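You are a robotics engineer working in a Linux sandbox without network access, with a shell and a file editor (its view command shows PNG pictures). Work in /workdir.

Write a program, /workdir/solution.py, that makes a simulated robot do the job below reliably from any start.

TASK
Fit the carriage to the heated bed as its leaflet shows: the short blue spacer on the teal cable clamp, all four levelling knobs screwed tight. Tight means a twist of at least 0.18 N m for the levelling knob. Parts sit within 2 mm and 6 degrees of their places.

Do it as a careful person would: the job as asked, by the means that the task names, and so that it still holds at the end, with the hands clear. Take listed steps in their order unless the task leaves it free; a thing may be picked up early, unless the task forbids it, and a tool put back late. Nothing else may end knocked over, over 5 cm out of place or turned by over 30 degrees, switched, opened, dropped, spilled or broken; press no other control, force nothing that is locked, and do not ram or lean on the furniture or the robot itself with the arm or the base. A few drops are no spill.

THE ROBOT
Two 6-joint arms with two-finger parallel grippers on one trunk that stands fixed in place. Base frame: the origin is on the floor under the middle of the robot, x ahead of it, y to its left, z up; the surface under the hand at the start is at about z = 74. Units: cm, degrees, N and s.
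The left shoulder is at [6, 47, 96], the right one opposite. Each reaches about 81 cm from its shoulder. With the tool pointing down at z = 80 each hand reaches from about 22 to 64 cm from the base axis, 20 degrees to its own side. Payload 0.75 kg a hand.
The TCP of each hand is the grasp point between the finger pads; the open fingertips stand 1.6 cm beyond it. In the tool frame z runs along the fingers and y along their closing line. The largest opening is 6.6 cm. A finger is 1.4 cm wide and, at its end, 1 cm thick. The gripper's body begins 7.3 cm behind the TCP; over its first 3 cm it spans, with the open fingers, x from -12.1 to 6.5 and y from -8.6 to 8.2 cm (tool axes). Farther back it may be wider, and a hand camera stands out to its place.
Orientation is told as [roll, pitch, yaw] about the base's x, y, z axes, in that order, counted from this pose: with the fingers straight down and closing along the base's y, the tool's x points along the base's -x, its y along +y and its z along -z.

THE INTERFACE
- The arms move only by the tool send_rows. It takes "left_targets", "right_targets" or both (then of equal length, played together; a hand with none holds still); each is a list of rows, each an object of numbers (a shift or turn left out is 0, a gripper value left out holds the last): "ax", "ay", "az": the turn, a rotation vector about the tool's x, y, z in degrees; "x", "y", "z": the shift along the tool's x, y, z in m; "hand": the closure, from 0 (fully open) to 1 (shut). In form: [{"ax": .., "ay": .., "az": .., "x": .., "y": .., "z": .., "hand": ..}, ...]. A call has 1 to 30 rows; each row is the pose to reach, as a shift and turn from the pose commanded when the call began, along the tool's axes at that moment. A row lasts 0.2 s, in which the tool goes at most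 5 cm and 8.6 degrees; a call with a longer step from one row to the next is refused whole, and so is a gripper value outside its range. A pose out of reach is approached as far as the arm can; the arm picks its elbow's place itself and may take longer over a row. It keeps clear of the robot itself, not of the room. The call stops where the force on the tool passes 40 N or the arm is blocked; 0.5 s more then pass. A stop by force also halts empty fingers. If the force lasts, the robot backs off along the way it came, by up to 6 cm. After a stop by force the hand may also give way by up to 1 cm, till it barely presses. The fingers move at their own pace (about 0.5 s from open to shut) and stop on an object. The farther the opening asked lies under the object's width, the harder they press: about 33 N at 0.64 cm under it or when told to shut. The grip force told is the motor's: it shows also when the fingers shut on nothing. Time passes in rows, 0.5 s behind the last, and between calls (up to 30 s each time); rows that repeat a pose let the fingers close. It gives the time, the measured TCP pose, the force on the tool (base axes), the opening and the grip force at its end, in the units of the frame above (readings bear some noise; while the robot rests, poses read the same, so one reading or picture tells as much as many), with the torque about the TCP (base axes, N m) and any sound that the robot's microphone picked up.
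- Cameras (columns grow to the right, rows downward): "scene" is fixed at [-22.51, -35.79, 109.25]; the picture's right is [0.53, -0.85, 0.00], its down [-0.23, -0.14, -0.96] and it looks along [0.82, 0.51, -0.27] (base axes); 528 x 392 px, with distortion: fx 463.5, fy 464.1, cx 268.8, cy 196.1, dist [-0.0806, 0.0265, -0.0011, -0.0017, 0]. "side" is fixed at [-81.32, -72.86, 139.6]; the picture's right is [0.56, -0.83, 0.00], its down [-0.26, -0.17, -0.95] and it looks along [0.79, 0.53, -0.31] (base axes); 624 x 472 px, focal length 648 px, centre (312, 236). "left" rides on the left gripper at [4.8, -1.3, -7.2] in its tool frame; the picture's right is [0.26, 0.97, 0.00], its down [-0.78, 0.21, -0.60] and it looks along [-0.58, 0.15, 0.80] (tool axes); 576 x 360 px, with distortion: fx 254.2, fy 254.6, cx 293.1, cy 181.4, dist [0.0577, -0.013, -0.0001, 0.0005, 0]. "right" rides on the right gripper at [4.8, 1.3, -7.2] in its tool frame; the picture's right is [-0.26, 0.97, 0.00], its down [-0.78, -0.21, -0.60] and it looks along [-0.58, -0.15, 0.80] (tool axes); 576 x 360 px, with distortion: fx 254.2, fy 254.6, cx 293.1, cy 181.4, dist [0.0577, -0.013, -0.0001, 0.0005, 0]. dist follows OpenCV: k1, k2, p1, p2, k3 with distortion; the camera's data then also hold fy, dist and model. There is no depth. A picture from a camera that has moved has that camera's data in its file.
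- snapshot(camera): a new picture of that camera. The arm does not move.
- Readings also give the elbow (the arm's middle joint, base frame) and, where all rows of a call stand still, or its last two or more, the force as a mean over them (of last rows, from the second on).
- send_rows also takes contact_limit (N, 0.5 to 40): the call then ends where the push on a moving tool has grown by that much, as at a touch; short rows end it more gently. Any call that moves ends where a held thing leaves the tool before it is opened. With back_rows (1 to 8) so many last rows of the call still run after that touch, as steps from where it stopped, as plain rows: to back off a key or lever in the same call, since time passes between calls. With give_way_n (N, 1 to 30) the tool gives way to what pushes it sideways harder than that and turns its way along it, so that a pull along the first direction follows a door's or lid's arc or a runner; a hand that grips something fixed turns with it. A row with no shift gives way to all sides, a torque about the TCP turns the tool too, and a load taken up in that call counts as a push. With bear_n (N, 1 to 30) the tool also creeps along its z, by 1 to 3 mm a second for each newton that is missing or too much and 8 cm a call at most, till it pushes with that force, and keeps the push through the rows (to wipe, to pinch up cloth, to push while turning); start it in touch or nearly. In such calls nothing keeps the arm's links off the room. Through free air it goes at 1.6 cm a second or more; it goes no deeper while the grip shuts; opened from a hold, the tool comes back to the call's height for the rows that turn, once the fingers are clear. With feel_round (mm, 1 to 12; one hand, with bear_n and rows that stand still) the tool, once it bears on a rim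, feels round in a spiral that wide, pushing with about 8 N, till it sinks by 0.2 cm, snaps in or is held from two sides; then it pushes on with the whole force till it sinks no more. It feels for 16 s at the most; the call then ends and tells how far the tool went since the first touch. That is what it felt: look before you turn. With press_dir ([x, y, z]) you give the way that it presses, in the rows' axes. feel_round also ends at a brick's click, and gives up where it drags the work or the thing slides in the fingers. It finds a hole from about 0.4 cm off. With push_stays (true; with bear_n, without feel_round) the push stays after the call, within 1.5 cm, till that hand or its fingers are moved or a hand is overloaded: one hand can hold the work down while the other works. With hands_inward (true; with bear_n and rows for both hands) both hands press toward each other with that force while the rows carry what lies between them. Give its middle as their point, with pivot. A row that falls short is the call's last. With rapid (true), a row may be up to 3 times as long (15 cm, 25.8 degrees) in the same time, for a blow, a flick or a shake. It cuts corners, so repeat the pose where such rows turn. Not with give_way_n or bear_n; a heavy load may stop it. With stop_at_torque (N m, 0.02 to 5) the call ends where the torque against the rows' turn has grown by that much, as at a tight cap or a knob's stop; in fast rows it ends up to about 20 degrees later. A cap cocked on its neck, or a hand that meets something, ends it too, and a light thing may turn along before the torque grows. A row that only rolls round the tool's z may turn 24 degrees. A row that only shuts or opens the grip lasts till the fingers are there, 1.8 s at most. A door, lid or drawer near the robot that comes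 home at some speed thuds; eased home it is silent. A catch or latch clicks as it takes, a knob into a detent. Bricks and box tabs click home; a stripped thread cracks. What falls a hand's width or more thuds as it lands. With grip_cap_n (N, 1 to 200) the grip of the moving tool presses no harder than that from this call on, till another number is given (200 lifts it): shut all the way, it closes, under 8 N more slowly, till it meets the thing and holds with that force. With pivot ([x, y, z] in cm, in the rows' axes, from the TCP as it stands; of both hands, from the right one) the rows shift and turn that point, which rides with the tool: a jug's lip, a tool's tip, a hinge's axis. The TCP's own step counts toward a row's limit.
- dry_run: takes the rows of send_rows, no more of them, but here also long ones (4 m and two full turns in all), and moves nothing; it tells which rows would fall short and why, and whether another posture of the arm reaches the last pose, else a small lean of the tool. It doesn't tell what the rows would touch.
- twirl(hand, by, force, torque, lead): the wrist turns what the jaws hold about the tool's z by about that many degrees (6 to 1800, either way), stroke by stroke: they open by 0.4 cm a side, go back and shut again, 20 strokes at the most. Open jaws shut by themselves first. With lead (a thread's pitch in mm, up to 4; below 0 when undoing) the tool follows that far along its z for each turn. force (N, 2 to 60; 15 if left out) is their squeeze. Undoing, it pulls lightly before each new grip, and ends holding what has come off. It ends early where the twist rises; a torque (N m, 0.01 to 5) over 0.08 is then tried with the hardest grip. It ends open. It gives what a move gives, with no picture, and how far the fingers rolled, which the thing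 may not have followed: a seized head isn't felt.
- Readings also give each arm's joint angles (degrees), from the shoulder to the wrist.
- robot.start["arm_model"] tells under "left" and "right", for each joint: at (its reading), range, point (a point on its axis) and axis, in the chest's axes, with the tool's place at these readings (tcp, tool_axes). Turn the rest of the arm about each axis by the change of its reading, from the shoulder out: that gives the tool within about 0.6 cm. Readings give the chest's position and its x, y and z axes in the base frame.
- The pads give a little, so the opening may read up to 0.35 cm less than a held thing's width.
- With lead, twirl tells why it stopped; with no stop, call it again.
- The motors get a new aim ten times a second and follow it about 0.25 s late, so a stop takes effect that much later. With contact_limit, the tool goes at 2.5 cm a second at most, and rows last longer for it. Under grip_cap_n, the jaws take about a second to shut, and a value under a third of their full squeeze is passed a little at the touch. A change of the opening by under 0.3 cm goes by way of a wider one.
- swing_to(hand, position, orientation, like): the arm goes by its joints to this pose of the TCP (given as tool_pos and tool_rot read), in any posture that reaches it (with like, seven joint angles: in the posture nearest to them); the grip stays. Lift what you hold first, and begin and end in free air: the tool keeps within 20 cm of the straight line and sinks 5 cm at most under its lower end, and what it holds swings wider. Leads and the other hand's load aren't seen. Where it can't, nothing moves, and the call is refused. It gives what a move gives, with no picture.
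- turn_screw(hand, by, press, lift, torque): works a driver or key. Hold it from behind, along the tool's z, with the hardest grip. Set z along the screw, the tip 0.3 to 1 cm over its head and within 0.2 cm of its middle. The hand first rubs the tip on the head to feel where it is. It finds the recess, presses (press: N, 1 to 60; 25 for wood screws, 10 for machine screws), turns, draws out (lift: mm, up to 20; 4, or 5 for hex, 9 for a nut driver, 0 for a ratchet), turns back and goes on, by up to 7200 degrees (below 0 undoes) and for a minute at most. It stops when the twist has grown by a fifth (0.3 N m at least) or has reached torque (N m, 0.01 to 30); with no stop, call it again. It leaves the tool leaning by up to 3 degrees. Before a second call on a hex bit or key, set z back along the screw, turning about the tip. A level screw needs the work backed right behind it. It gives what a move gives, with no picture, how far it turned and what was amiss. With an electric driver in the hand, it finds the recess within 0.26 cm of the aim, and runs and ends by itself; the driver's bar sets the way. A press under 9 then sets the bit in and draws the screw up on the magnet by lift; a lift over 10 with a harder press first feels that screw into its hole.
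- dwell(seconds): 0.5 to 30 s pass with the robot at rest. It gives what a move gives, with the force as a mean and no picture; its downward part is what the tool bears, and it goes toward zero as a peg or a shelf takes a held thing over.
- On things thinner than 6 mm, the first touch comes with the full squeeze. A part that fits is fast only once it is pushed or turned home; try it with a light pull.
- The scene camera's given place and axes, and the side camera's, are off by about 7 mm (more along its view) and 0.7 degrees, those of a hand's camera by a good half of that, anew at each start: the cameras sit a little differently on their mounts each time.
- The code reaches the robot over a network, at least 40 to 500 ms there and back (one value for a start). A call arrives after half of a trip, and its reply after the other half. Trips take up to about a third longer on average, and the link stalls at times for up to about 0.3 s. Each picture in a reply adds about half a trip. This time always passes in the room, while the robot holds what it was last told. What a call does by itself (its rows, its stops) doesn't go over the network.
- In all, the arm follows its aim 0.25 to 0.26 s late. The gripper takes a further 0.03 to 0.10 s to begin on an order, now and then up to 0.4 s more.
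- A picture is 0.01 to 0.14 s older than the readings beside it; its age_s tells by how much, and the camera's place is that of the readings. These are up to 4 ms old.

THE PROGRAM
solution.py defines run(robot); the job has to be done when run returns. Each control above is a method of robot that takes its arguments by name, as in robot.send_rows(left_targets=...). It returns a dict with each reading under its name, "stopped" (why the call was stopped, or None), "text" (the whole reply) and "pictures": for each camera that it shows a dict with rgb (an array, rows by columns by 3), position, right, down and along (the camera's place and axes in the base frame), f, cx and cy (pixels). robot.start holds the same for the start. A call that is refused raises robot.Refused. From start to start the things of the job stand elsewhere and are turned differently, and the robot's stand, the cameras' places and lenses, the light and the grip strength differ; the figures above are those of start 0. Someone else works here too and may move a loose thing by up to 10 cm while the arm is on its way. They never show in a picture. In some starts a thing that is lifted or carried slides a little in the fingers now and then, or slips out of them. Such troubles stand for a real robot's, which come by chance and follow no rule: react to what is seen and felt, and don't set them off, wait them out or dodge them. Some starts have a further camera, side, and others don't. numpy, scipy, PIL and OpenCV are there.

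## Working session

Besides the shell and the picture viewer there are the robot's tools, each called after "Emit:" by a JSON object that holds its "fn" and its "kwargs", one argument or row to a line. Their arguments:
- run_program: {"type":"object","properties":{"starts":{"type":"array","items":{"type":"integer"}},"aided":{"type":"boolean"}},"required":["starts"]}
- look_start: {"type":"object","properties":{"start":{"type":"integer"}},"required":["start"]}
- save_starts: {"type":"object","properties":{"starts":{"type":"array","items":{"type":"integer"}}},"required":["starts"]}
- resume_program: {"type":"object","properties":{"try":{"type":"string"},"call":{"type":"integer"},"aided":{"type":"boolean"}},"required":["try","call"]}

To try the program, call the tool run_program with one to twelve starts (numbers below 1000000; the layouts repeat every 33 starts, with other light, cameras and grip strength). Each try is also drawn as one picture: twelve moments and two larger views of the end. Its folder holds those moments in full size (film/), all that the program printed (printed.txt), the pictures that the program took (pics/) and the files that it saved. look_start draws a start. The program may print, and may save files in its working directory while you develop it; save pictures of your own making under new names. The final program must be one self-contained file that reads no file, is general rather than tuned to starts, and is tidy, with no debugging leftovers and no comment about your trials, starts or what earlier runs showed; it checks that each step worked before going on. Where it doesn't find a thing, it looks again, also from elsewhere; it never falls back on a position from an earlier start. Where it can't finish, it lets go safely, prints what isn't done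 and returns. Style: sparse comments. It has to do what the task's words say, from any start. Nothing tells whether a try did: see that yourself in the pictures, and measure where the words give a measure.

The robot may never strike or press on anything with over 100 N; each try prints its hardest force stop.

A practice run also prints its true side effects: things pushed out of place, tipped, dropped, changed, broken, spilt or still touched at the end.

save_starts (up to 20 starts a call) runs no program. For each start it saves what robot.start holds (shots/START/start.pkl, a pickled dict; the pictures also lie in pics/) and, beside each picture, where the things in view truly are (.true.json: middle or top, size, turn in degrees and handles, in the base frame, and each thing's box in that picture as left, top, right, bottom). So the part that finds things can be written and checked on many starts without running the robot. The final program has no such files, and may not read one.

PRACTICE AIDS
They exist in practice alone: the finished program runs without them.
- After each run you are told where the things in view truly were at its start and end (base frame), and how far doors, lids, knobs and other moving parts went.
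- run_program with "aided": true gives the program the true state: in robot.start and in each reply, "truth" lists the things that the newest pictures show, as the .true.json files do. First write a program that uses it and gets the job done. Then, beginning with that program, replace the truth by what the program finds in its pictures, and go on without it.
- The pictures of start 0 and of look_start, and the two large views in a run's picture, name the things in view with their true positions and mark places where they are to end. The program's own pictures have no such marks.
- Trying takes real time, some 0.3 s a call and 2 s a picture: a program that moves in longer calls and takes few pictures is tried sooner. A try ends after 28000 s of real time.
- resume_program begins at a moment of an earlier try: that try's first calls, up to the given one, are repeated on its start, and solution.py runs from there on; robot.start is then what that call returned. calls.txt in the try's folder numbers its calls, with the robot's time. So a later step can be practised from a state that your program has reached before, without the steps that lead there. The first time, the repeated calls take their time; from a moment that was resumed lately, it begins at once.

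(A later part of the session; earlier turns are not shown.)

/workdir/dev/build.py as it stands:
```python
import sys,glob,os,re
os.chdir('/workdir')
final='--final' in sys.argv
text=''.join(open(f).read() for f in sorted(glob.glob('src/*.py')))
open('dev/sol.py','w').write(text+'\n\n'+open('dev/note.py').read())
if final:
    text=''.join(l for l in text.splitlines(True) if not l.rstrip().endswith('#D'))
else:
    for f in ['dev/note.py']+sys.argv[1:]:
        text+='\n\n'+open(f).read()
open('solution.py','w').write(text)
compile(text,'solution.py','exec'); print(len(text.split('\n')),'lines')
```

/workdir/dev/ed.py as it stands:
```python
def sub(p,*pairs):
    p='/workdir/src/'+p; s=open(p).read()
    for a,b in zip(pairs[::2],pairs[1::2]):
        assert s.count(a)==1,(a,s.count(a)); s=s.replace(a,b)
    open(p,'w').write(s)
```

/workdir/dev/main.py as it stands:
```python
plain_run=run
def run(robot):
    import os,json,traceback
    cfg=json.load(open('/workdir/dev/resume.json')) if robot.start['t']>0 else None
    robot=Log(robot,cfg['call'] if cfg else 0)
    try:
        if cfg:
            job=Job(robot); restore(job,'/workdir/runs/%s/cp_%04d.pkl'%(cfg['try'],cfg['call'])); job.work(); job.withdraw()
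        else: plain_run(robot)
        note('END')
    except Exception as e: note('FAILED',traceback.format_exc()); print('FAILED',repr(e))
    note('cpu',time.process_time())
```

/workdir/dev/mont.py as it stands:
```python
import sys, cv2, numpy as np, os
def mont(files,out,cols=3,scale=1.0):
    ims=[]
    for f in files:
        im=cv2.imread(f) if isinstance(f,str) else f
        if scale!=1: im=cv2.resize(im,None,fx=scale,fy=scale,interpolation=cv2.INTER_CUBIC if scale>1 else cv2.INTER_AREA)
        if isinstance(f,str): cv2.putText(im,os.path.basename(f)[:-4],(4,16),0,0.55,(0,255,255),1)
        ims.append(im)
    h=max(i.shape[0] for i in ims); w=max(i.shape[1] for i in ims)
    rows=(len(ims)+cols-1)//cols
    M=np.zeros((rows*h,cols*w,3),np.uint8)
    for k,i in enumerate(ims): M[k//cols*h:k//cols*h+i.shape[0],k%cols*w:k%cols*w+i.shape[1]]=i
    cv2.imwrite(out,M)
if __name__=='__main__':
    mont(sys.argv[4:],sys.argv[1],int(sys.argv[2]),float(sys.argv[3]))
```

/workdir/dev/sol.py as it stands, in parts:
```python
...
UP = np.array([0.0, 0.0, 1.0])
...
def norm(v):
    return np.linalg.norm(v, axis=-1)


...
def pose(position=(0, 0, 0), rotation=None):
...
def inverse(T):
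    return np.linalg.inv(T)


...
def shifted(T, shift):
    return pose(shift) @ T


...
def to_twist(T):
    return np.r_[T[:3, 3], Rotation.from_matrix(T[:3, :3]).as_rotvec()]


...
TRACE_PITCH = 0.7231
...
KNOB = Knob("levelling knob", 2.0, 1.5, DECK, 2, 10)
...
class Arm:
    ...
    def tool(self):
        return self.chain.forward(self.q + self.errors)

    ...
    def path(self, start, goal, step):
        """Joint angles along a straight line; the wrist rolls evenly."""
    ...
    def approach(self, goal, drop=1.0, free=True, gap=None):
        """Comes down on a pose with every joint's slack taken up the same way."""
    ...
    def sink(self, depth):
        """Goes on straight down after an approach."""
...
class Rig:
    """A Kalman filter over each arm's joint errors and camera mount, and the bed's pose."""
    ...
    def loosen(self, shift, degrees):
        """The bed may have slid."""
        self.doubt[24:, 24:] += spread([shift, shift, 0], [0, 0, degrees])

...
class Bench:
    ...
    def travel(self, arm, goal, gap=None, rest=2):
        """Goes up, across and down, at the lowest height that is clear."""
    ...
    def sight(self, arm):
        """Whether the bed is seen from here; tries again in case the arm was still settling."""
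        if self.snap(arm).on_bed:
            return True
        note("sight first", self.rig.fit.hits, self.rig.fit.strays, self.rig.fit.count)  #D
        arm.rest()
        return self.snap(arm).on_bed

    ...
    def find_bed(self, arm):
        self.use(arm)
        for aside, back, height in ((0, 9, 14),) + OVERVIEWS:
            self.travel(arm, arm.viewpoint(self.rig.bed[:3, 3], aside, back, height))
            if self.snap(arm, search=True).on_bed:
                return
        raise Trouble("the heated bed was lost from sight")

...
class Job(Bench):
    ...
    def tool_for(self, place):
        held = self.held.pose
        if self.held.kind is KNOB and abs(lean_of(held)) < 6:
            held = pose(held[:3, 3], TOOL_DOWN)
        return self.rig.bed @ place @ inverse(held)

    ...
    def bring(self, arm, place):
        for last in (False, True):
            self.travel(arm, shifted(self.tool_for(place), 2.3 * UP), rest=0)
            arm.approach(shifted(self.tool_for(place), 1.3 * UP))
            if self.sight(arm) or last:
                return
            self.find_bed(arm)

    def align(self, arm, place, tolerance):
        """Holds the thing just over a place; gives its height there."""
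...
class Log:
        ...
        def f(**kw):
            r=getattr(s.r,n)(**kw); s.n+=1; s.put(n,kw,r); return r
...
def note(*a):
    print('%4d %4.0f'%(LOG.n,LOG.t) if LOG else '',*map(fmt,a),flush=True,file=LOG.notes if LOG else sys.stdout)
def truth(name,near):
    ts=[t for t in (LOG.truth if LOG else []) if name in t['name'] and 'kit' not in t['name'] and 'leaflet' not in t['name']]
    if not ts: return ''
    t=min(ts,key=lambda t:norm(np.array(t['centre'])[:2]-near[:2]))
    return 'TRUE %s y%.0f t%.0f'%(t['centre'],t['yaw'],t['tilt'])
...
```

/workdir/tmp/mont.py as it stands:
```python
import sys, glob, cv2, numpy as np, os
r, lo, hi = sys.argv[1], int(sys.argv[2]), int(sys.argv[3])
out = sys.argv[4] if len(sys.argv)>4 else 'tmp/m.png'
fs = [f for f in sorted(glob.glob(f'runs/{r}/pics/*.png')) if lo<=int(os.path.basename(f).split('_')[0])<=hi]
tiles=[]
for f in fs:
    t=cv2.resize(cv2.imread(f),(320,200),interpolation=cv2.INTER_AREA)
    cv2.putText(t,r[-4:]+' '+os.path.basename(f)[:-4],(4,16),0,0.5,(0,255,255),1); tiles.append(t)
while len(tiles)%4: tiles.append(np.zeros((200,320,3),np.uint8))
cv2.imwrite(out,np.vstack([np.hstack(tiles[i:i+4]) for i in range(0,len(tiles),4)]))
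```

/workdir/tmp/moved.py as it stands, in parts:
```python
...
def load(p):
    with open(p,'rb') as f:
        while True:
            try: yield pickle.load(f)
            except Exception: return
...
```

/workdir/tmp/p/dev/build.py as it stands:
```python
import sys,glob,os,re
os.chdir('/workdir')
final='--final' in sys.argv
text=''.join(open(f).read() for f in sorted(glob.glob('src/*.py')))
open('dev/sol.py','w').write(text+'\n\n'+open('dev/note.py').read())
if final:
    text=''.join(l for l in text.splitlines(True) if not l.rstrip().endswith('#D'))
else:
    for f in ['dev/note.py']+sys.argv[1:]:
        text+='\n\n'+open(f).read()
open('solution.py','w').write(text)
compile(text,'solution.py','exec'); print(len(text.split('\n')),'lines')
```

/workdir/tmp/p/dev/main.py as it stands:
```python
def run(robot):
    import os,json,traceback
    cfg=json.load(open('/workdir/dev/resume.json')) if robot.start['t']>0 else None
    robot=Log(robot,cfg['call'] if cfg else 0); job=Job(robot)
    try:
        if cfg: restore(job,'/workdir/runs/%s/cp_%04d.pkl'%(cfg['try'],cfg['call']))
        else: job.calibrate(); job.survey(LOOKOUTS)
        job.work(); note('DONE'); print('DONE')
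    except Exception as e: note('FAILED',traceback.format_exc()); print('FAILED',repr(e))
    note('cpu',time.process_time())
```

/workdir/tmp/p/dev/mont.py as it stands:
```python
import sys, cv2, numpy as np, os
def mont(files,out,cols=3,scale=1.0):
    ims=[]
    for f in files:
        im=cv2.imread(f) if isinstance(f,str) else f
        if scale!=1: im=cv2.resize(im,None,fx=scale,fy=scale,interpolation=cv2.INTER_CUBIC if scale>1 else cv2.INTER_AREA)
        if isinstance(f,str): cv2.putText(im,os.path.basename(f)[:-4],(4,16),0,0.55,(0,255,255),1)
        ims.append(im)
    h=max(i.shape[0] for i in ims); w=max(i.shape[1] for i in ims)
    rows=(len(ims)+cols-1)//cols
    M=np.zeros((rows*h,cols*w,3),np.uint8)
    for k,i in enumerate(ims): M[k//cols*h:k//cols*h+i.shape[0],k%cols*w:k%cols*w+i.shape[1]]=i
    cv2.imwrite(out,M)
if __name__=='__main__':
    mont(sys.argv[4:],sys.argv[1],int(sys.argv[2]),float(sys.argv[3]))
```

View /workdir/tmp/fits.png

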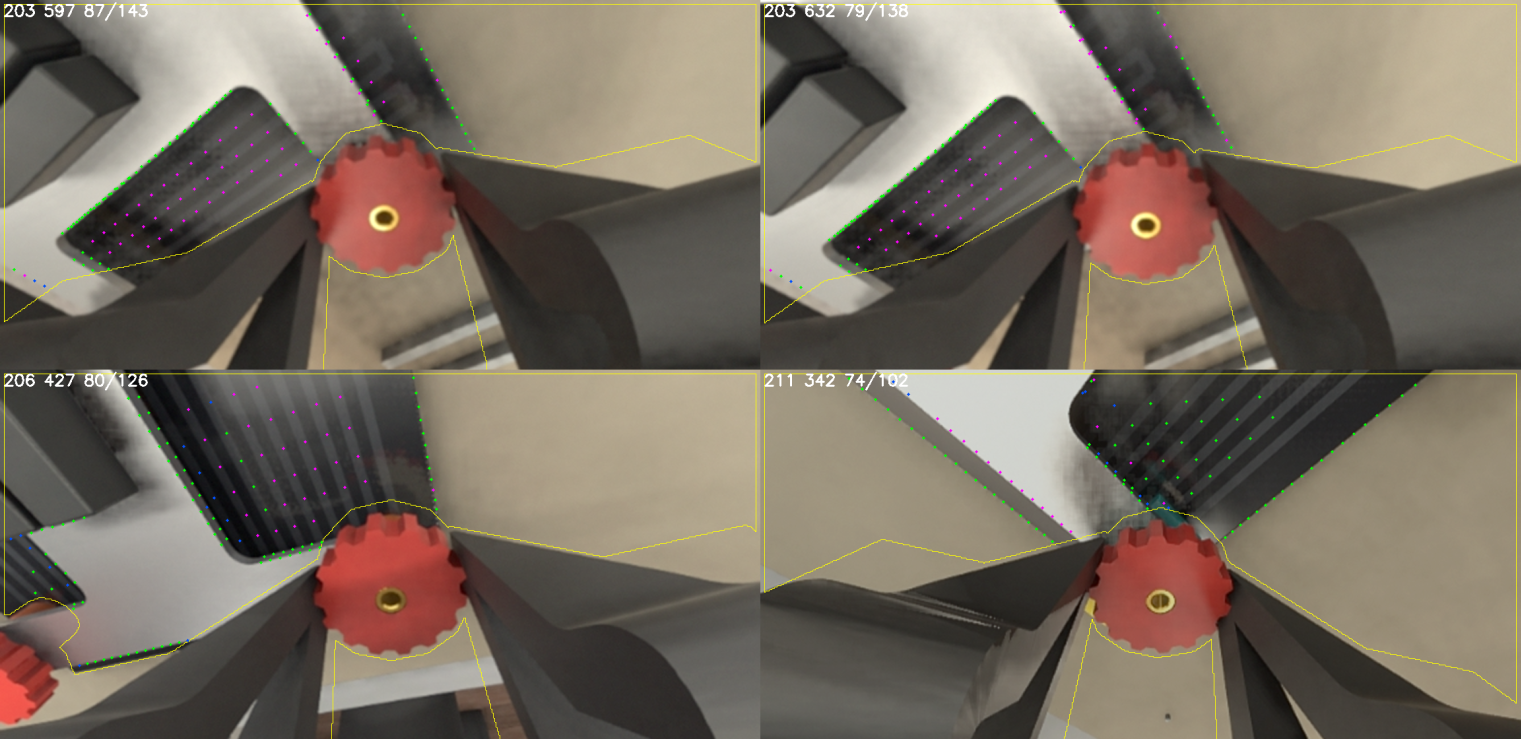

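```bash
cd /workdir && python3 tmp/mont.py 036_start2014 626 662 tmp/m1.png
```

```text
(no output)
```

View /workdir/tmp/m1.png

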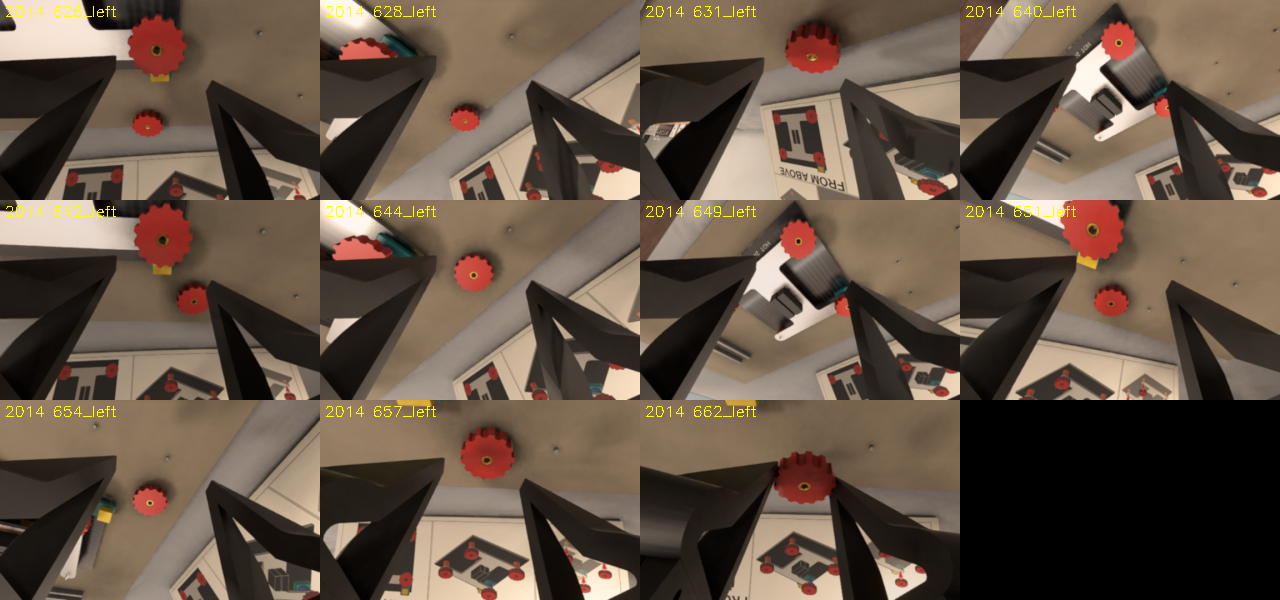

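```bash
cd /workdir && cp -r src tmp/src_034 && cat dev/ed.py && sed -n 36,50p src/e_rig.py && sed -n 104,120p src/e_rig.py && sed -n 183,192p src/h_job.py && sed -n 230,262p src/h_job.py
```

```text
def sub(p,*pairs):
    p='/workdir/src/'+p; s=open(p).read()
    for a,b in zip(pairs[::2],pairs[1::2]):
        assert s.count(a)==1,(a,s.count(a)); s=s.replace(a,b)
    open(p,'w').write(s)
def fit_bed(view, model, guess, doubt):
    """The best of a few fits: the heater's tracks look alike a pitch apart."""
    blur = np.sqrt(doubt[0, 0] + doubt[1, 1] + 100 * doubt[5, 5]) * view.focal[0] / norm(guess[:3, 3])
    reaches = [r for r in (18, 12, 8, 5) if r < 3 * blur] + [4, 3, 2, 2]
    fits = []
    for shift in sorted(grid((0, -0.6, 0.6), (0, -TRACE_PITCH, TRACE_PITCH), [0]), key=norm):
        if shift @ np.linalg.solve(doubt[:3, :3], shift) < 9:
            fits.append(Fit(view, np.eye(4), model, guess, doubt, reaches, shift))
            if fits[-1].share > 0.8 or fits[0].count < 30:
                break
    return max(fits, key=lambda fit: fit.merit)


class Rig:
    """A Kalman filter over each arm's joint errors and camera mount, and the bed's pose."""
        now, slope = self._expect(view)
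        doubt, jolted = self.doubt, self.doubt.copy()
        jolted[i:i + 6, i:i + 6] += np.eye(6) * 0.15 ** 2
        jolted[24:, 24:] += spread([0.7, 0.7, 0], [0, 0, 3])
        expected, wider = (slope @ d @ slope.T + spread(0.025, 0.1) for d in (doubt, jolted))
        fit = fit_bed(view, self.model, now, expected)
        if fit.count > 50 and (fit.share < 0.55 or fit.strays > 0.1 * fit.hits):
            other = fit_bed(view, self.model, now, wider)
            note("   wider", fit.hits, fit.strays, fit.count, "->", other.hits, other.strays, other.count, other.twist * np.repeat([1, 1 / DEG], 3))  #D
            if other.merit > max(35, 1.15 * fit.merit):
                fit, doubt, expected = other, jolted, wider
        self.fit = fit  #D
        if fit.hits < max(hits, 2.7 * fit.strays) or fit.share < 0.55:
            return False
        gain = doubt @ slope.T @ np.linalg.inv(expected)
        change = gain @ fit.twist
        self.doubt = doubt + np.diag(0.08 * change) ** 2 - gain @ (expected - fit.doubt) @ gain.T
    def bring(self, arm, place):
        for last in (False, True):
            self.travel(arm, shifted(self.tool_for(place), 2.3 * UP), rest=0)
            arm.approach(shifted(self.tool_for(place), 1.3 * UP))
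            if self.sight(arm) or last:
                return
            self.find_bed(arm)

    def align(self, arm, place, tolerance):
        """Holds the thing just over a place; gives its height there."""
        aside, above = self.offset(arm, place)
        return aside < within and above.max() < below

    def lower(self, arm, place, push, depth):
        """Brings the held thing down over the screws' tips till it has gone on by `depth`."""
        self.bring(arm, place)
        for _ in range(3):
            arm.sink(self.align(arm, place, 0.1) + push)
            if self.lies(arm, place, 0.55, -depth):
                return
            arm.seek()
            if self.lies(arm, place, 0.55, -depth):
                return
            arm.lift(2)
        raise Trouble(f"the {self.held.kind.name} didn't go on")

    def start_thread(self, arm, place):
        """Presses the held knob on its screw's tip and gives it a first turn."""
        self.bring(arm, place)
        for _ in range(4):
            arm.sink(self.align(arm, place, 0.1) + 0.55)
            if self.lies(arm, place, 0.22, 0.25):
                self.turned = arm.q[5] + ROLL_LIMIT  #D
                origin, self.origin = self.origin, None  # a threaded knob is not to be put back
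                arm.roll(arm.aimed[5] + ROLL_LIMIT)
                if self.lies(arm, place, 0.35, 0.25):
                    return
                arm.ease()
                arm.roll(arm.aimed[5] - ROLL_LIMIT)
                self.origin = origin
            arm.lift(2)
        raise Trouble("the knob didn't take the thread")
```

```bash
cd /workdir && python3 - <<'EOF'
import sys; sys.path.insert(0,'dev')
from ed import sub
sub('e_rig.py',
'''def fit_bed(view, model, guess, doubt):
    """The best of a few fits: the heater's tracks look alike a pitch apart."""
''','''def worth(fit):
    """A bed fit's merit, less a toll for leaving the guess: the heater's tracks look alike a pitch apart."""
    return fit.merit - 25 * min(norm(fit.twist[:2]), TRACE_PITCH)


def fit_bed(view, model, guess, doubt):
    """The best of a few fits, begun at and around the guess."""
''',
'''                break
    return max(fits, key=lambda fit: fit.merit)
''','''                break
    return max(fits, key=worth)
''',
"if other.merit > max(35, 1.15 * fit.merit):","if other.merit > 35 and worth(other) > 1.15 * worth(fit):")
sub('h_job.py',
'''    def bring(self, arm, place):
        for last in (False, True):
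            self.travel(arm, shifted(self.tool_for(place), 2.3 * UP), rest=0)
            arm.approach(shifted(self.tool_for(place), 1.3 * UP))
            if self.sight(arm) or last:
                return
            self.find_bed(arm)
''','''    def bring(self, arm, place, in_doubt=False):
        """Carries the held thing over a place; in doubt, by way of a fresh look at the whole bed."""
        if in_doubt:
            note("AFRESH", self.rig.bed)  #D
            self.rig.loosen(0.4, 1)
            self.find_bed(arm)
            note("   found", self.rig.bed, self.rig.fit.hits, self.rig.fit.strays, self.rig.fit.count, truth("heated bed", arm.tool[:3, 3]))  #D
        self.travel(arm, shifted(self.tool_for(place), 2.3 * UP), rest=0)
        arm.approach(shifted(self.tool_for(place), 1.3 * UP))
        if not self.sight(arm) and not in_doubt:
            self.bring(arm, place, in_doubt=True)
''',
'''        self.bring(arm, place)
        for _ in range(3):
            arm.sink(self.align(arm, place, 0.1) + push)
''','''        for attempt in range(3):
            self.bring(arm, place, in_doubt=attempt > 0)
            arm.sink(self.align(arm, place, 0.1) + push)
''',
'''        self.bring(arm, place)
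        for _ in range(4):
            arm.sink(self.align(arm, place, 0.1) + 0.55)
''','''        for attempt in range(4):
            self.bring(arm, place, in_doubt=attempt > 0)
            arm.sink(self.align(arm, place, 0.1) + 0.55)
''')
EOF
cat > tmp/redecide.py <<'EOF'
import sys,glob,pickle; sys.path.insert(0,'dev')
from sol import *
from itertools import groupby
tot=0
for p in sorted(glob.glob('runs/03*/fits.pkl')):
    F=[];f=open(p,'rb')
    try:
        while 1: F.append(pickle.load(f))
    except EOFError: pass
    F=[f for f in F if 'refine' in f['who']]
    for key,g in groupby(F,lambda f:(f['n'],f['guess'].tobytes())):
        sets=[[dict(h=f['hits'],s=int(f['marks'][3].sum())-f['hits'],c=len(f['marks'][0]),t=to_twist(inverse(f['guess'])@f['pose'])[:2],who=f['who']) for f in gg] for _,gg in groupby(g,lambda f:f['doubt'].tobytes())]
        res=[]
        for toll in (0,25):
            w=lambda f:f['h']-f['s']-toll*min(norm(f['t']),.7231)
            fit=max(sets[0],key=w)
            if len(sets)>1:
                o=max(sets[1],key=w)
                if o['h']-o['s']>35 and w(o)>1.15*w(fit): fit=o
            res.append((fit,fit['h']>=max(28,2.7*fit['s']) and fit['h']/max(15,fit['c'])>=.55))
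        tot+=1
        (a,oa),(b,ob)=res
        if oa!=ob or oa and norm(a['t']-b['t'])>.15: print(p[5:-9],key[0],[x for x in a['who'] if x not in('fit_bed','refine','snap','init')][:2],'old',(a['h'],a['s'],a['c']),a['t'],oa,'new',(b['h'],b['s'],b['c']),b['t'],ob)
print(tot)
EOF
python3 dev/build.py dev/main.py && cp solution.py tmp/dev_039.py && cp tmp/final_034.py solution.py && python3 tmp/redecide.py
```

```text
2092 lines
030_start203 597 ['sight', 'lies'] old (60, 9, 104) [ 0.01 -0.66] True new (90, 50, 143) [-0.01 -0.01] False
030_start203 621 ['sight', 'lies'] old (78, 13, 97) [0.01 0.63] True new (62, 10, 90) [-0.   -0.04] True
038_start2022 203 ['sight', 'bring'] old (72, 6, 108) [0.01 0.72] True new (81, 16, 114) [-0.04 -0.02] True
038_start2022 225 ['sight', 'lies'] old (70, 16, 92) [ 0.02 -0.67] True new (54, 15, 93) [-0.    0.06] True
1938
```

```bash
cd /workdir && cat > dev/inject.py <<'EOF'
plain_bring, plain_lies, plain_refine = Job.bring, Job.lies, Rig.refine
INJ = dict(done=[], blind=False, n=0)
def bring(job, arm, place, in_doubt=False):
    INJ['blind'] = False
    plain_bring(job, arm, place, in_doubt)
    kind = job.held.kind
    if job.pending and not in_doubt and INJ['done'].count(kind.name) < (2 if kind is KNOB else 1):
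        INJ['done'].append(kind.name); INJ['n'] += 1; INJ['blind'] = True
        job.rig.bed = job.rig.bed @ pose((0, TRACE_PITCH * (-1) ** INJ['n'], 0))
        note('INJECT', kind.name)
def refine(rig, view, hits=28):
    return True if INJ['blind'] else plain_refine(rig, view, hits)
def regrip(job, arm, plain=Job.regrip):
    if INJ['blind']: note('PASSED BLIND')
    INJ['blind'] = False
    plain(job, arm)
def let_go(job, arm, plain=Job.let_go):
    if INJ['blind']: note('LET GO BLIND')
    INJ['blind'] = False
    plain(job, arm)
Job.bring, Rig.refine, Job.regrip, Job.let_go = bring, refine, regrip, let_go
EOF
python3 dev/build.py dev/inject.py dev/main.py
```

```text
2115 lines
```

Emit:
{"fn": "run_program", "kwargs": {
  "starts": [2022,2028,1055],
  "aided": true
}}

```text
start 2022: the program ran to its end; ended at 1697 s after 768 calls; force stops 0; side effects: none; picture: runs/039_start2022/film.png
truly, at the start (base frame, cm): tall spacer middle [34.7, 11.7, 75.7], turned 169.0 degrees; tall spacer middle [54.4, 5.5, 75.7], turned 27.0 degrees; tall spacer middle [52.2, 18.6, 75.7], turned -179.0 degrees; short spacer middle [26.5, 33.7, 74.6], turned -177.0 degrees; bed carriage middle [40.6, -24.7, 76.8], turned 21.0 degrees; levelling knob middle [55.2, 31.4, 75.5], turned 31.0 degrees; levelling knob middle [46.8, 25.8, 75.5], turned -92.0 degrees; levelling knob middle [36.6, 33.3, 75.5], turned 127.0 degrees; levelling knob middle [67.2, 27.0, 74.8], turned -172.0 degrees; heated bed middle [41.9, 0.5, 76.5], turned -90.0 degrees; heated bed kit board middle [44.0, 0.5, 74.9], turned -90.0 degrees; heated bed leaflet middle [76.8, -3.4, 87.3], turned -84.0 degrees
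truly, at the end (base frame, cm): tall spacer middle [34.6, 7.3, 76.2], turned 8.0 degrees; tall spacer middle [34.8, -7.0, 76.2], turned -48.0 degrees; tall spacer middle [46.9, -7.1, 76.2], turned 110.0 degrees; short spacer middle [46.6, 7.6, 76.5], turned 8.0 degrees; bed carriage middle [41.0, 0.4, 78.2], turned -92.0 degrees; levelling knob middle [34.9, -6.0, 78.3], turned -124.0 degrees; levelling knob middle [36.1, 8.3, 78.2], turned 32.0 degrees; levelling knob middle [48.1, 7.3, 78.2], turned 112.0 degrees; levelling knob middle [46.8, -7.0, 78.2], turned 38.0 degrees; heated bed middle [41.9, 0.6, 76.5], turned -95.0 degrees; heated bed kit board middle [44.3, 0.4, 74.9], turned -90.0 degrees
Trying again: the left arm has no way there.
The carriage is fitted and all four knobs are tight.

start 2028: the program ran to its end; ended at 1779 s after 759 calls; force stops 0; side effects: none; picture: runs/039_start2028/film.png
truly, at the start (base frame, cm): tall spacer middle [29.2, 0.6, 75.7], turned -18.0 degrees; tall spacer middle [32.1, 33.0, 75.7], turned -176.0 degrees; tall spacer middle [28.2, 11.3, 75.7], turned 7.0 degrees; short spacer middle [39.2, 23.9, 75.4], turned -50.0 degrees; bed carriage middle [43.6, -25.3, 76.3], turned 179.0 degrees; levelling knob middle [59.9, 3.5, 75.5], turned -105.0 degrees; levelling knob middle [33.1, 39.2, 75.5], turned 134.0 degrees; levelling knob middle [58.5, 10.3, 75.5], turned 25.0 degrees; levelling knob middle [53.8, 31.6, 75.5], turned -155.0 degrees; heated bed middle [41.9, 5.5, 76.5], turned -90.0 degrees; heated bed kit board middle [44.0, 5.5, 74.9], turned -90.0 degrees
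truly, at the end (base frame, cm): tall spacer middle [36.3, 13.0, 76.2], turned 92.0 degrees; tall spacer middle [48.0, -1.6, 76.2], turned -161.0 degrees; tall spacer middle [36.0, -1.4, 76.2], turned -73.0 degrees; short spacer middle [48.2, 12.8, 76.5], turned 103.0 degrees; bed carriage middle [42.1, 5.8, 78.2], turned 89.0 degrees; levelling knob middle [48.0, -1.6, 78.2], turned 46.0 degrees; levelling knob middle [36.2, 13.0, 78.2], turned -78.0 degrees; levelling knob middle [36.0, -1.4, 78.2], turned -56.0 degrees; levelling knob middle [48.2, 12.8, 78.2], turned -42.0 degrees; heated bed middle [42.5, 5.7, 76.5], turned -91.0 degrees; heated bed kit board middle [44.2, 5.4, 74.9], turned -90.0 degrees
The carriage is fitted and all four knobs are tight.

start 1055: the program ran to its end; ended at 1797 s after 722 calls; force stops 0; side effects: none; picture: runs/039_start1055/film.png
truly, at the start (base frame, cm): tall spacer middle [56.9, 4.9, 75.7], turned -170.0 degrees; tall spacer middle [35.4, 27.7, 75.7], turned 177.0 degrees; tall spacer middle [42.7, 32.5, 75.7], turned -120.0 degrees; short spacer middle [51.3, 30.0, 75.4], turned -166.0 degrees; bed carriage middle [53.7, -24.6, 76.6], turned -95.0 degrees; levelling knob middle [31.0, -15.3, 75.5], turned -12.0 degrees; levelling knob middle [54.4, 18.3, 75.5], turned -114.0 degrees; levelling knob middle [57.2, -1.2, 75.5], turned -105.0 degrees; levelling knob middle [31.7, 22.1, 75.5], turned 159.0 degrees; heated bed middle [41.9, 0.5, 76.5], turned -90.0 degrees; heated bed kit board middle [44.0, 0.5, 74.9], turned -90.0 degrees
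truly, at the end (base frame, cm): tall spacer middle [48.7, -7.1, 76.2], turned -177.0 degrees; tall spacer middle [36.8, 7.4, 76.2], turned 7.0 degrees; tall spacer middle [36.7, -7.0, 76.2], turned -59.0 degrees; short spacer middle [48.7, 7.4, 76.5], turned 107.0 degrees; bed carriage middle [42.7, 0.2, 78.2], turned -90.0 degrees; levelling knob middle [36.7, -7.0, 78.2], turned -180.0 degrees; levelling knob middle [48.7, 7.3, 78.2], turned -14.0 degrees; levelling knob middle [48.7, -7.1, 78.2], turned -28.0 degrees; levelling knob middle [36.7, 7.4, 78.2], turned -53.0 degrees; heated bed middle [43.1, 0.1, 76.5], turned -90.0 degrees; heated bed kit board middle [44.2, 0.5, 74.9], turned -90.0 degrees
Trying again: the tall spacer is no longer there.
The carriage is fitted and all four knobs are tight.
```

```bash
cd /workdir && cp tmp/final_034.py solution.py && for d in runs/039_*; do echo $d; grep -E "INJECT|AFRESH|found|BLIND|TROUBLE|FAILED" $d/notes.txt | sed -E 's/ z\[[^]]*\]//' | cut -c1-130; done
```

```text
runs/039_start1055
  65  145 INJECT tall spacer
  73  165 AFRESH <[41.97 -0.06 75.45] y0>
  76  171    found <[41.9   0.7  75.46] y0> 162 10 174 TRUE [41.9, 0.5, 76.5] y-90 t0
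  96  217 TROUBLE the tall spacer is no longer there
 165  384 INJECT short spacer
 173  407 AFRESH <[41.91  1.4  75.46] y0>
 175  410    found <[42.03  0.66 75.46] y0> 101 12 116 TRUE [42.0, 0.5, 76.5] y-90 t0
 207  499 INJECT carriage
 217  532 AFRESH <[42.22  0.17 75.47] y0>
 220  539    found <[42.35  0.63 75.47] y-1> 92 1 94 TRUE [42.2, 0.4, 76.5] y-91 t0
 252  619 INJECT levelling knob
 257  630 AFRESH <[42.27  1.21 75.46] y-1>
 260  636    found <[42.13  0.48 75.45] y-0> 211 9 240 TRUE [42.1, 0.4, 76.5] y-91 t0
 368  920 INJECT levelling knob
 377  939 AFRESH <[42.48 -0.05 75.46] y-0>
 380  946    found <[42.36  0.69 75.46] y-0> 168 19 193 TRUE [42.5, 0.6, 76.5] y-91 t0
runs/039_start2022
  65  123 INJECT tall spacer
  73  144 AFRESH <[41.78 -0.36 75.39] y0>
  76  150    found <[41.77  0.34 75.39] y0> 121 5 128 TRUE [41.9, 0.5, 76.5] y-90 t0
 150  303 INJECT short spacer
 158  329 AFRESH <[41.68  1.13 75.36] y0>
 161  335    found <[41.68  0.44 75.35] y-0> 95 3 99 TRUE [41.9, 0.5, 76.5] y-90 t0
 189  392 INJECT carriage
 197  419 AFRESH <[41.69 -0.23 75.33] y0>
 200  425    found <[41.73  0.52 75.34] y0> 96 0 97 TRUE [41.9, 0.5, 76.5] y-90 t0
 231  498 INJECT levelling knob
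 240  514 AFRESH <[41.6   1.18 75.33] y-0>
 243  521    found <[41.53  0.43 75.34] y-0> 152 5 171 TRUE [41.9, 0.5, 76.5] y-90 t0
 355  771 INJECT levelling knob
 366  791 AFRESH <[41.44 -0.62 75.35] y0>
 369  798    found <[44.51  2.94 75.35] y-26> 115 18 207 TRUE [44.9, 3.3, 76.5] y-116 t0
 369  798 TROUBLE the left arm has no way there
 635 1405 AFRESH <[40.77  0.26 75.29] y-7>
 637 1410    found <[40.87  0.07 75.29] y-7> 96 17 166 TRUE [41.4, 0.5, 76.5] y-96 t0
runs/039_start2028
  64  130 INJECT tall spacer
  72  158 AFRESH <[41.79  4.81 75.28] y0>
  75  164    found <[41.8   5.5  75.28] y-0> 130 15 150 TRUE [41.9, 5.5, 76.5] y-90 t0
 156  342 INJECT short spacer
 164  365 AFRESH <[41.7   6.32 75.31] y0>
 166  369    found <[41.77  5.58 75.3 ] y0> 106 10 121 TRUE [41.9, 5.5, 76.5] y-90 t0
 194  429 INJECT carriage
 206  459 AFRESH <[41.64  4.85 75.33] y-0>
 209  466    found <[41.81  5.58 75.33] y-0> 98 2 101 TRUE [41.9, 5.5, 76.5] y-90 t0
 244  549 INJECT levelling knob
 253  567 AFRESH <[41.73  6.36 75.38] y-0>
 256  574    found <[41.66  5.72 75.38] y-0> 142 20 183 TRUE [41.9, 5.5, 76.5] y-90 t0
 363  838 INJECT levelling knob
 372  857 AFRESH <[41.73  4.78 75.39] y-0>
 375  864    found <[41.74  5.56 75.38] y-1> 155 24 203 TRUE [42.0, 5.2, 76.5] y-90 t0
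 617 1448 AFRESH <[39.04  1.17 75.26] y-0>
 619 1454    found <[38.72  1.33 75.27] y-0> 153 16 192 TRUE [39.0, 1.2, 76.5] y-90 t0
```

```bash
cd /workdir && grep -E "slid|slide|CHECKPOINT|TROUBLE|confirm" runs/039_start2022/notes.txt | awk '$1>=350' | cut -c1-250; awk '$1>=355 && $1<=369' runs/039_start2022/notes.txt | cut -c1-230; ls runs/039_start2022/pics | tail -3; python3 - <<'EOF'
import cv2
im=cv2.imread('/workdir/runs/039_start2022/film.png'); print(im.shape)
EOF
```

```text
 369  798 TROUBLE the left arm has no way there
 379  821 CHECKPOINT levelling knob
 479 1066 confirm True levelling knob [ 0.   -0.05  0.02] 0.16 102 0.98 TRUE [35.9, -0.6, 78.2] y-145 t0 TRUE [44.8, 3.0, 76.5] y-116 t0
 479 1066 CHECKPOINT levelling knob
 479 1066 slide [-4.13 -2.69 -0.07] left <[ 0.   -0.2   4.23] z[-0.   -0.17 -0.98] y90>
 489 1094 sliding [-0.88 -0.78  0.   -0.    0.    0.02] F[12.9, -8.6, -0.6] T[0.35, 0.69, -0.61] gap4.42  TRUE [42.1, 1.4, 76.5] y-97 t0
 490 1097 sliding [-0.17 -0.08  0.   -0.    0.   -0.  ] F[-2.1, 13.2, 3.6] T[0.08, 0.28, -0.21] gap4.37  TRUE [41.3, 0.7, 76.5] y-95 t0
 498 1108 slid [ 0.45  0.2  -0.01] TRUE [41.3, 0.7, 76.5] y-95 t0
 617 1368 confirm True levelling knob [ 0.01 -0.06  0.08] 0.49 101 0.97 TRUE [47.7, 7.1, 78.2] y111 t0 TRUE [41.4, 0.5, 76.5] y-96 t0
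 617 1368 CHECKPOINT levelling knob
 763 1686 confirm True levelling knob [ 0.11 -0.04 -0.  ] 0.50 95 0.91 TRUE [46.8, -7.0, 78.2] y38 t0 TRUE [41.9, 0.6, 76.5] y-95 t0
 355  771    wider 72 12 85 -> 75 10 86 [ 0.11  0.03 -0.19  0.25  0.45 -0.02]
 355  771 INJECT levelling knob
 357  775    offset [0.03 0.11 0.34] 0.11  held [0.12 0.03 1.12] -0.52 74 0.94 bed 72 0.85 F [ 3.4 -3.3  2.1] TRUE [47.4, 7.0, 79.1] y-71 t4 TRUE [41.8, 0.5, 76.5] y-90 t0
 359  778    offset [0.01 0.05 0.4 ] 0.05  held [0.11 0.03 1.13] -0.71 76 0.96 bed 72 0.85 F [0.3 0.2 2.2] TRUE [47.3, 7.0, 79.2] y-71 t4 TRUE [41.8, 0.5, 76.5] y-90 t0
 361  781    offset [ 0.13 -0.03 -0.06] 0.13  held [0.05 0.04 1.17] -5.44 75 0.96 bed 72 0.85 F [ 1.  -1.3  8.3] TRUE [47.4, 6.8, 78.8] y-69 t6 TRUE [41.8, 0.5, 76.5] y-90 t0
 363  785    offset [ 0.72  0.6  -0.84] 0.94  held [0.15 0.02 1.01] -3.47 77 0.99 bed 72 0.85 F [-2.9 10.5  0. ] TRUE [48.1, 7.6, 77.9] y42 t5 TRUE [44.9, 3.3, 76.5] y-116 t0
 366  791 AFRESH <[41.44 -0.62 75.35] z[-0. -0.  1.] y0>
 369  798    wider 25 4 157 -> 34 14 194 [ 0.15  1.7  -0.28  0.31  0.26  2.77]
 369  798    wider 115 18 207 -> 109 25 206 [ 0.07  0.11 -0.01  0.1   0.08 -1.87]
 369  798    found <[44.51  2.94 75.35] z[ 0. -0.  1.] y-26> 115 18 207 TRUE [44.9, 3.3, 76.5] y-116 t0
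 369  798 TROUBLE the left arm has no way there
813_right.png
827_right.json
827_right.png
(1000, 1280, 3)
```

```bash
cd /workdir && python3 - <<'EOF'
import sys; sys.path.insert(0,'dev')
from ana import load
import numpy as np, cv2
L=load('runs/039_start2022')
last=None
for i,(n,kw,r) in enumerate(L):
    t=r.get('truth')
    if not t or i<350: continue
    d={}
    for x in t: d.setdefault(x['name'],[]).append(x)
    if 'bed carriage' in d and 'heated bed' in d:
        c,b=d['bed carriage'][0],d['heated bed'][0]
        rel=(round(c['centre'][0]-b['centre'][0],1),round(c['centre'][1]-b['centre'][1],1),round((c['yaw']-b['yaw']+90)%180-90))
        if last is None or max(abs(np.subtract(rel,last))*(1,1,.15))>.25: print(i,n,'carriage',c['centre'],c['yaw'],'bed',b['centre'],b['yaw'],rel,[x['centre'] for k in d if 'spacer' in k for x in d[k]]); last=rel
ims=[cv2.imread('runs/039_start2022/pics/'+f) for f in ('827_right.png','813_right.png')]
import glob
f=sorted(glob.glob('runs/039_start2022/film/*'))[-1]; e=cv2.imread(f); print(f,e.shape)
film=cv2.imread('runs/039_start2022/film.png')[520:]
cv2.imwrite('tmp/m1.png',np.vstack([cv2.resize(np.hstack(ims),(1280,400)),film]))
EOF
```

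```text
350 send_rows carriage [41.4, 0.4, 78.2] -90.0 bed [41.8, 0.5, 76.5] -90.0 (-0.4, -0.1, 0) [[35.3, 7.6, 76.2], [35.4, -6.7, 76.2], [47.4, -6.7, 76.2], [47.3, 7.7, 76.5]]
362 send_rows carriage [44.0, 3.5, 78.2] -113.0 bed [44.9, 3.3, 76.5] -116.0 (-0.9, 0.2, 3) [[40.4, 12.1, 76.2], [35.6, -1.3, 76.2], [46.8, -5.6, 76.2], [51.8, 8.2, 76.5]]
488 send_rows carriage [41.8, 1.7, 78.2] -99.0 bed [42.7, 1.8, 76.5] -102.0 (-0.9, -0.1, 3) [[36.3, 9.3, 76.2], [34.8, -4.9, 76.2], [46.8, -6.4, 76.3], [48.3, 8.2, 76.5]]
runs/039_start2022/film/11_1697s.png (400, 640, 3)
```

View /workdir/tmp/m1.png

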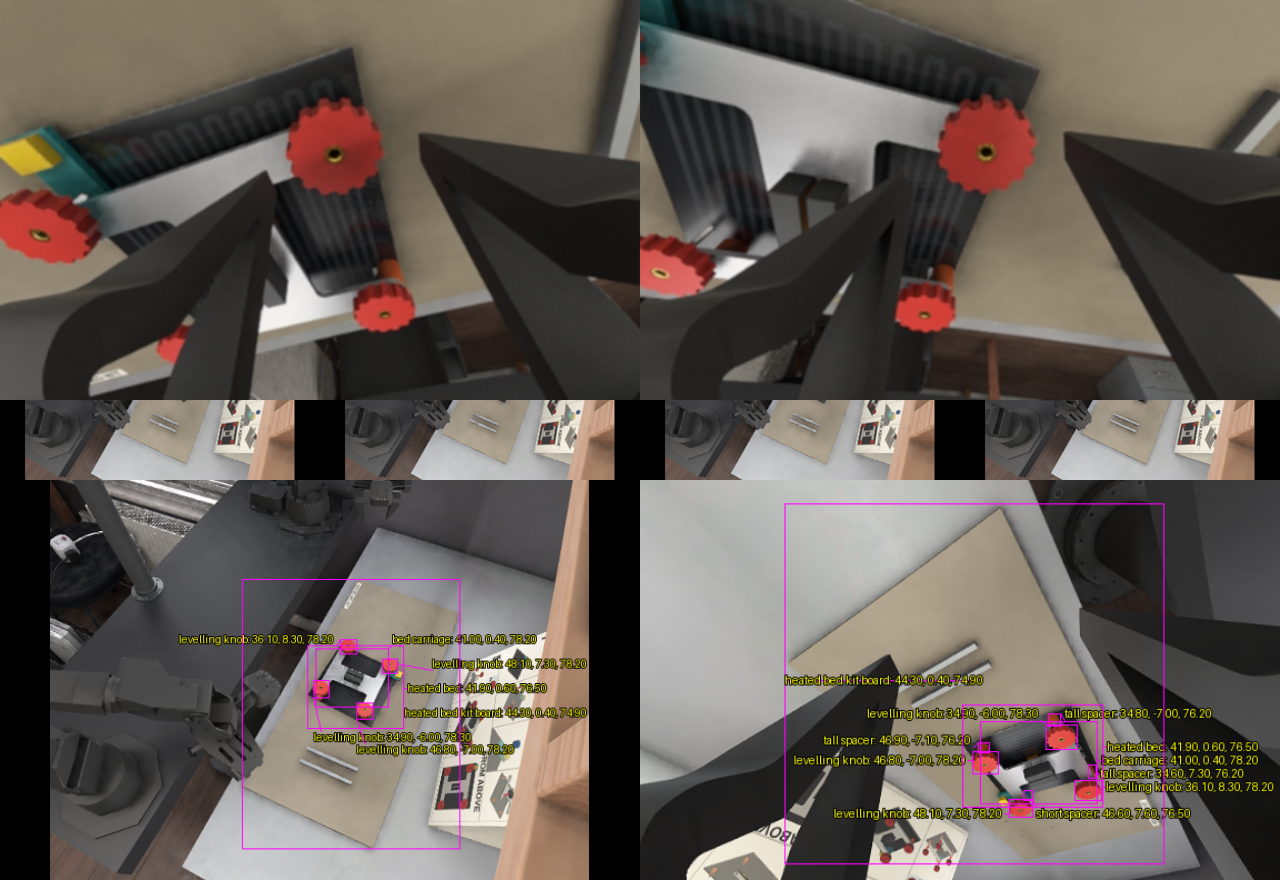

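```bash
cd /workdir && sed -n 358,364p runs/039_start2022/calls.txt && python3 - <<'EOF'
import sys; sys.path.insert(0,'dev')
from ana import load
L=load('runs/039_start2022')
for i in (360,362):
    n,kw,r=L[i]; print(i,n,{k:(len(v),v[-1]) if isinstance(v,list) else v for k,v in kw.items()}); print([x[:140] for x in r['text'].split('\n') if x.startswith(('left_c','left_w','left_tool','sound','the ','stop','heard'))])
EOF
cat > solution.py <<'EOF'
import numpy as np
def run(robot):
    def show(tag, r):
        t = r.get("truth") or []
        near = min((x for x in t if "knob" in x["name"]), key=lambda x: np.hypot(x["centre"][0]-47.4, x["centre"][1]-7))
        g = lambda n: [(x["centre"][:2], x["yaw"]) for x in t if x["name"] == n]
        print(tag, "knob", near["centre"], near["tilt"], "bed", g("heated bed"), "car", g("bed carriage"), "F", r["left_contact_force"], "T", r["left_wrist_torque"][2], r.get("stopped"))
    show("start", robot.start)
    for k in range(9):
        show(20 * (k + 1), robot.send_rows(left_targets=[{"az": 10}, {"az": 20}]))
EOF
```

```text
358 778.5 s send_rows
359 778.6 s snapshot
360 781.3 s send_rows
361 781.5 s snapshot
362 784.6 s send_rows
363 784.8 s snapshot
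364 786.0 s send_rows
360 send_rows {'left_targets': (9, {'x': 0.0003961425076736447, 'y': 1.008605276670238e-05, 'z': 0.009464673278324653, 'ax': 0.0013625320594001648, 'ay': 0.00983828357194254, 'az': 0.041638008027076887})}
['left_tool_pos: [47.55, 6.83, 79.86]', 'left_tool_rot: [0.1, -2.3, 42.0]', 'left_contact_force: [1.0, -1.3, 8.3]', 'left_wrist_torque: [0.25, 0.16, 0.0]']
362 send_rows {'left_targets': (11, {'az': 250.1155229882391})}
['left_tool_pos: [48.04, 7.56, 78.93]', 'left_tool_rot: [-2.8, 0.3, 153.3]', 'left_contact_force: [-2.9, 10.5, 0.0]', 'left_wrist_torque: [-0.05, -0.07, 0.11]']
```

Emit:
{"fn": "resume_program", "kwargs": {
  "try": "039_start2022",
  "call": 361,
  "aided": true
}}

```text
start 2022: the program ran to its end; ended at 801 s after 9 calls; force stops 0; side effects: hb knob2 is still touched; picture: runs/040_start2022/film.png
truly, at the start (base frame, cm): tall spacer middle [34.7, 11.7, 75.7], turned 169.0 degrees; tall spacer middle [54.4, 5.5, 75.7], turned 27.0 degrees; tall spacer middle [52.2, 18.6, 75.7], turned -179.0 degrees; short spacer middle [26.5, 33.7, 74.6], turned -177.0 degrees; bed carriage middle [40.6, -24.7, 76.8], turned 21.0 degrees; levelling knob middle [55.2, 31.4, 75.5], turned 31.0 degrees; levelling knob middle [46.8, 25.8, 75.5], turned -92.0 degrees; levelling knob middle [36.6, 33.3, 75.5], turned 127.0 degrees; levelling knob middle [67.2, 27.0, 74.8], turned -172.0 degrees; heated bed middle [41.9, 0.5, 76.5], turned -90.0 degrees; heated bed kit board middle [44.0, 0.5, 74.9], turned -90.0 degrees; heated bed leaflet middle [76.8, -3.4, 87.3], turned -84.0 degrees
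truly, at the end (base frame, cm): tall spacer middle [35.8, 7.4, 76.2], turned 19.0 degrees; tall spacer middle [35.6, -7.1, 76.2], turned -44.0 degrees; tall spacer middle [47.5, -7.2, 76.2], turned 129.0 degrees; short spacer middle [45.6, 7.2, 75.9], turned 166.0 degrees; bed carriage middle [26.6, 8.8, 75.7], turned 130.0 degrees; levelling knob middle [55.2, 31.4, 75.5], turned 31.0 degrees; levelling knob middle [32.4, 4.9, 76.0], turned 53.0 degrees; levelling knob middle [47.4, 6.9, 78.9], turned 114.0 degrees; levelling knob middle [67.2, 27.0, 74.8], turned -172.0 degrees; heated bed kit board middle [44.0, 0.5, 74.9], turned -90.0 degrees; heated bed middle [42.1, 0.1, 76.5], turned -91.0 degrees; heated bed leaflet middle [76.8, -3.4, 87.3], turned -84.0 degrees
start knob [47.4, 6.9, 78.9] 3 bed [([42.0, 0.1], -90.0)] car [([26.5, 8.9], 130.0)] F [-0.1, -0.4, 9.2] T -0.01 None
20 knob [47.4, 6.9, 78.8] 5 bed [([42.0, 0.1], -90.0)] car [([26.6, 8.9], 130.0)] F [-8.6, 7.9, 8.7] T -0.01 None
40 knob [47.4, 6.8, 78.8] 6 bed [([42.0, 0.1], -90.0)] car [([26.6, 8.9], 130.0)] F [-5.4, 4.3, 12.6] T 0.02 None
60 knob [47.3, 6.8, 78.8] 5 bed [([42.0, 0.1], -90.0)] car [([26.6, 8.9], 130.0)] F [-5.2, 5.9, 12.9] T 0.08 None
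80 knob [47.3, 6.8, 78.8] 5 bed [([42.0, 0.1], -90.0)] car [([26.6, 8.9], 130.0)] F [-0.6, -0.9, 14.1] T 0.09 None
100 knob [47.2, 6.8, 78.9] 5 bed [([42.0, 0.1], -91.0)] car [([26.6, 8.9], 130.0)] F [-15.1, 14.1, 8.4] T 0.07 None
120 knob [47.2, 6.9, 78.9] 5 bed [([42.0, 0.1], -91.0)] car [([26.6, 8.9], 130.0)] F [-3.4, 1.6, 12.3] T 0.04 None
140 knob [47.2, 6.9, 78.9] 3 bed [([42.1, 0.1], -91.0)] car [([26.6, 8.8], 130.0)] F [-6.0, 5.2, 14.9] T 0.09 None
160 knob [47.3, 6.9, 78.9] 3 bed [([42.1, 0.1], -91.0)] car [([26.6, 8.8], 130.0)] F [-0.2, -0.2, 14.9] T 0.09 None
180 knob [47.3, 6.9, 78.9] 3 bed [([42.1, 0.1], -91.0)] car [([26.6, 8.8], 130.0)] F [-5.7, 5.2, 9.6] T 0.04 None
```

```bash
cd /workdir && cp tmp/final_034.py solution.py
```

```text
(no output)
```

```bash
cd /workdir && cat > tmp/first.py <<'EOF'
import sys,glob,os; sys.path.insert(0,'dev')
from ana import load
import numpy as np
first=[];back=[];early=0;n=0;ends=[]
for d in sorted(glob.glob('runs/03[02358]_*')):
    if not os.path.exists(d+'/log.pkl'): continue
    L=load(d); prev=None
    for i,(name,kw,r) in enumerate(L):
        if name=='send_rows':
            s='left' if 'left_targets' in kw else 'right'; rows=kw[s+'_targets']
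            if set(rows[-1])=={'az'} and r[s+'_finger_gap']<4.3 and abs(rows[-1]['az'])>20:
                if 'stop_at_torque' not in kw:
                    (first if rows[-1]['az']>0 else back).append((rows[-1]['az'],r[s+'_wrist_torque'][2],prev[s+'_wrist_torque'][2]))
                else:
                    n+=1
                    if r['stopped']: ends.append((r[s+'_wrist_torque'][2],d[-4:],i))
        if 'left_wrist_torque' in r: prev=r
    # strokes that were stopped although more turning followed
    st=[float(l.split()[3]) for l in open(d+'/notes.txt') if ' stroke ' in l]
f=np.array(first); print(len(f),'first turns: angle',np.percentile(f[:,0],[0,10,50,100]).round(),'twist',np.percentile(f[:,1],[0,10,50,90,99,100]).round(2)); print('back',len(back))
print(n,'guarded strokes,',len(ends),'stopped; twist at the stop',np.percentile([e[0] for e in ends],[0,5,25,50,100]).round(2))
EOF
python3 tmp/first.py; grep -c "confirm True levelling" runs/03[02358]_*/notes.txt | awk -F: '{s+=$2} END{print s" knob confirms"}'; grep -n -A12 "def tighten" src/h_job.py | grep -v "#D" | cut -c1-150
```

```text
162 first turns: angle [148. 221. 250. 298.] twist [-0.05 -0.01  0.03  0.07  0.12  0.13]
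back 6
967 guarded strokes, 156 stopped; twist at the stop [-0.33 -0.26 -0.21 -0.18 -0.04]
158 knob confirms
342:    def tighten(self, arm, resists):
343-        """Screws the held knob down, stroke by stroke, till it is firm in a fresh grip."""
344-        for _ in range(14):
345-            arm.sink(0.45)
347-            if resists and self.firm(arm):
349-                return
350-            resists = not arm.roll(arm.aimed[5] + ROLL_LIMIT, 12, stop_at_torque=0.13)
352-            self.regrip(arm)
353-        raise Trouble("a knob didn't get tight")
354-
```

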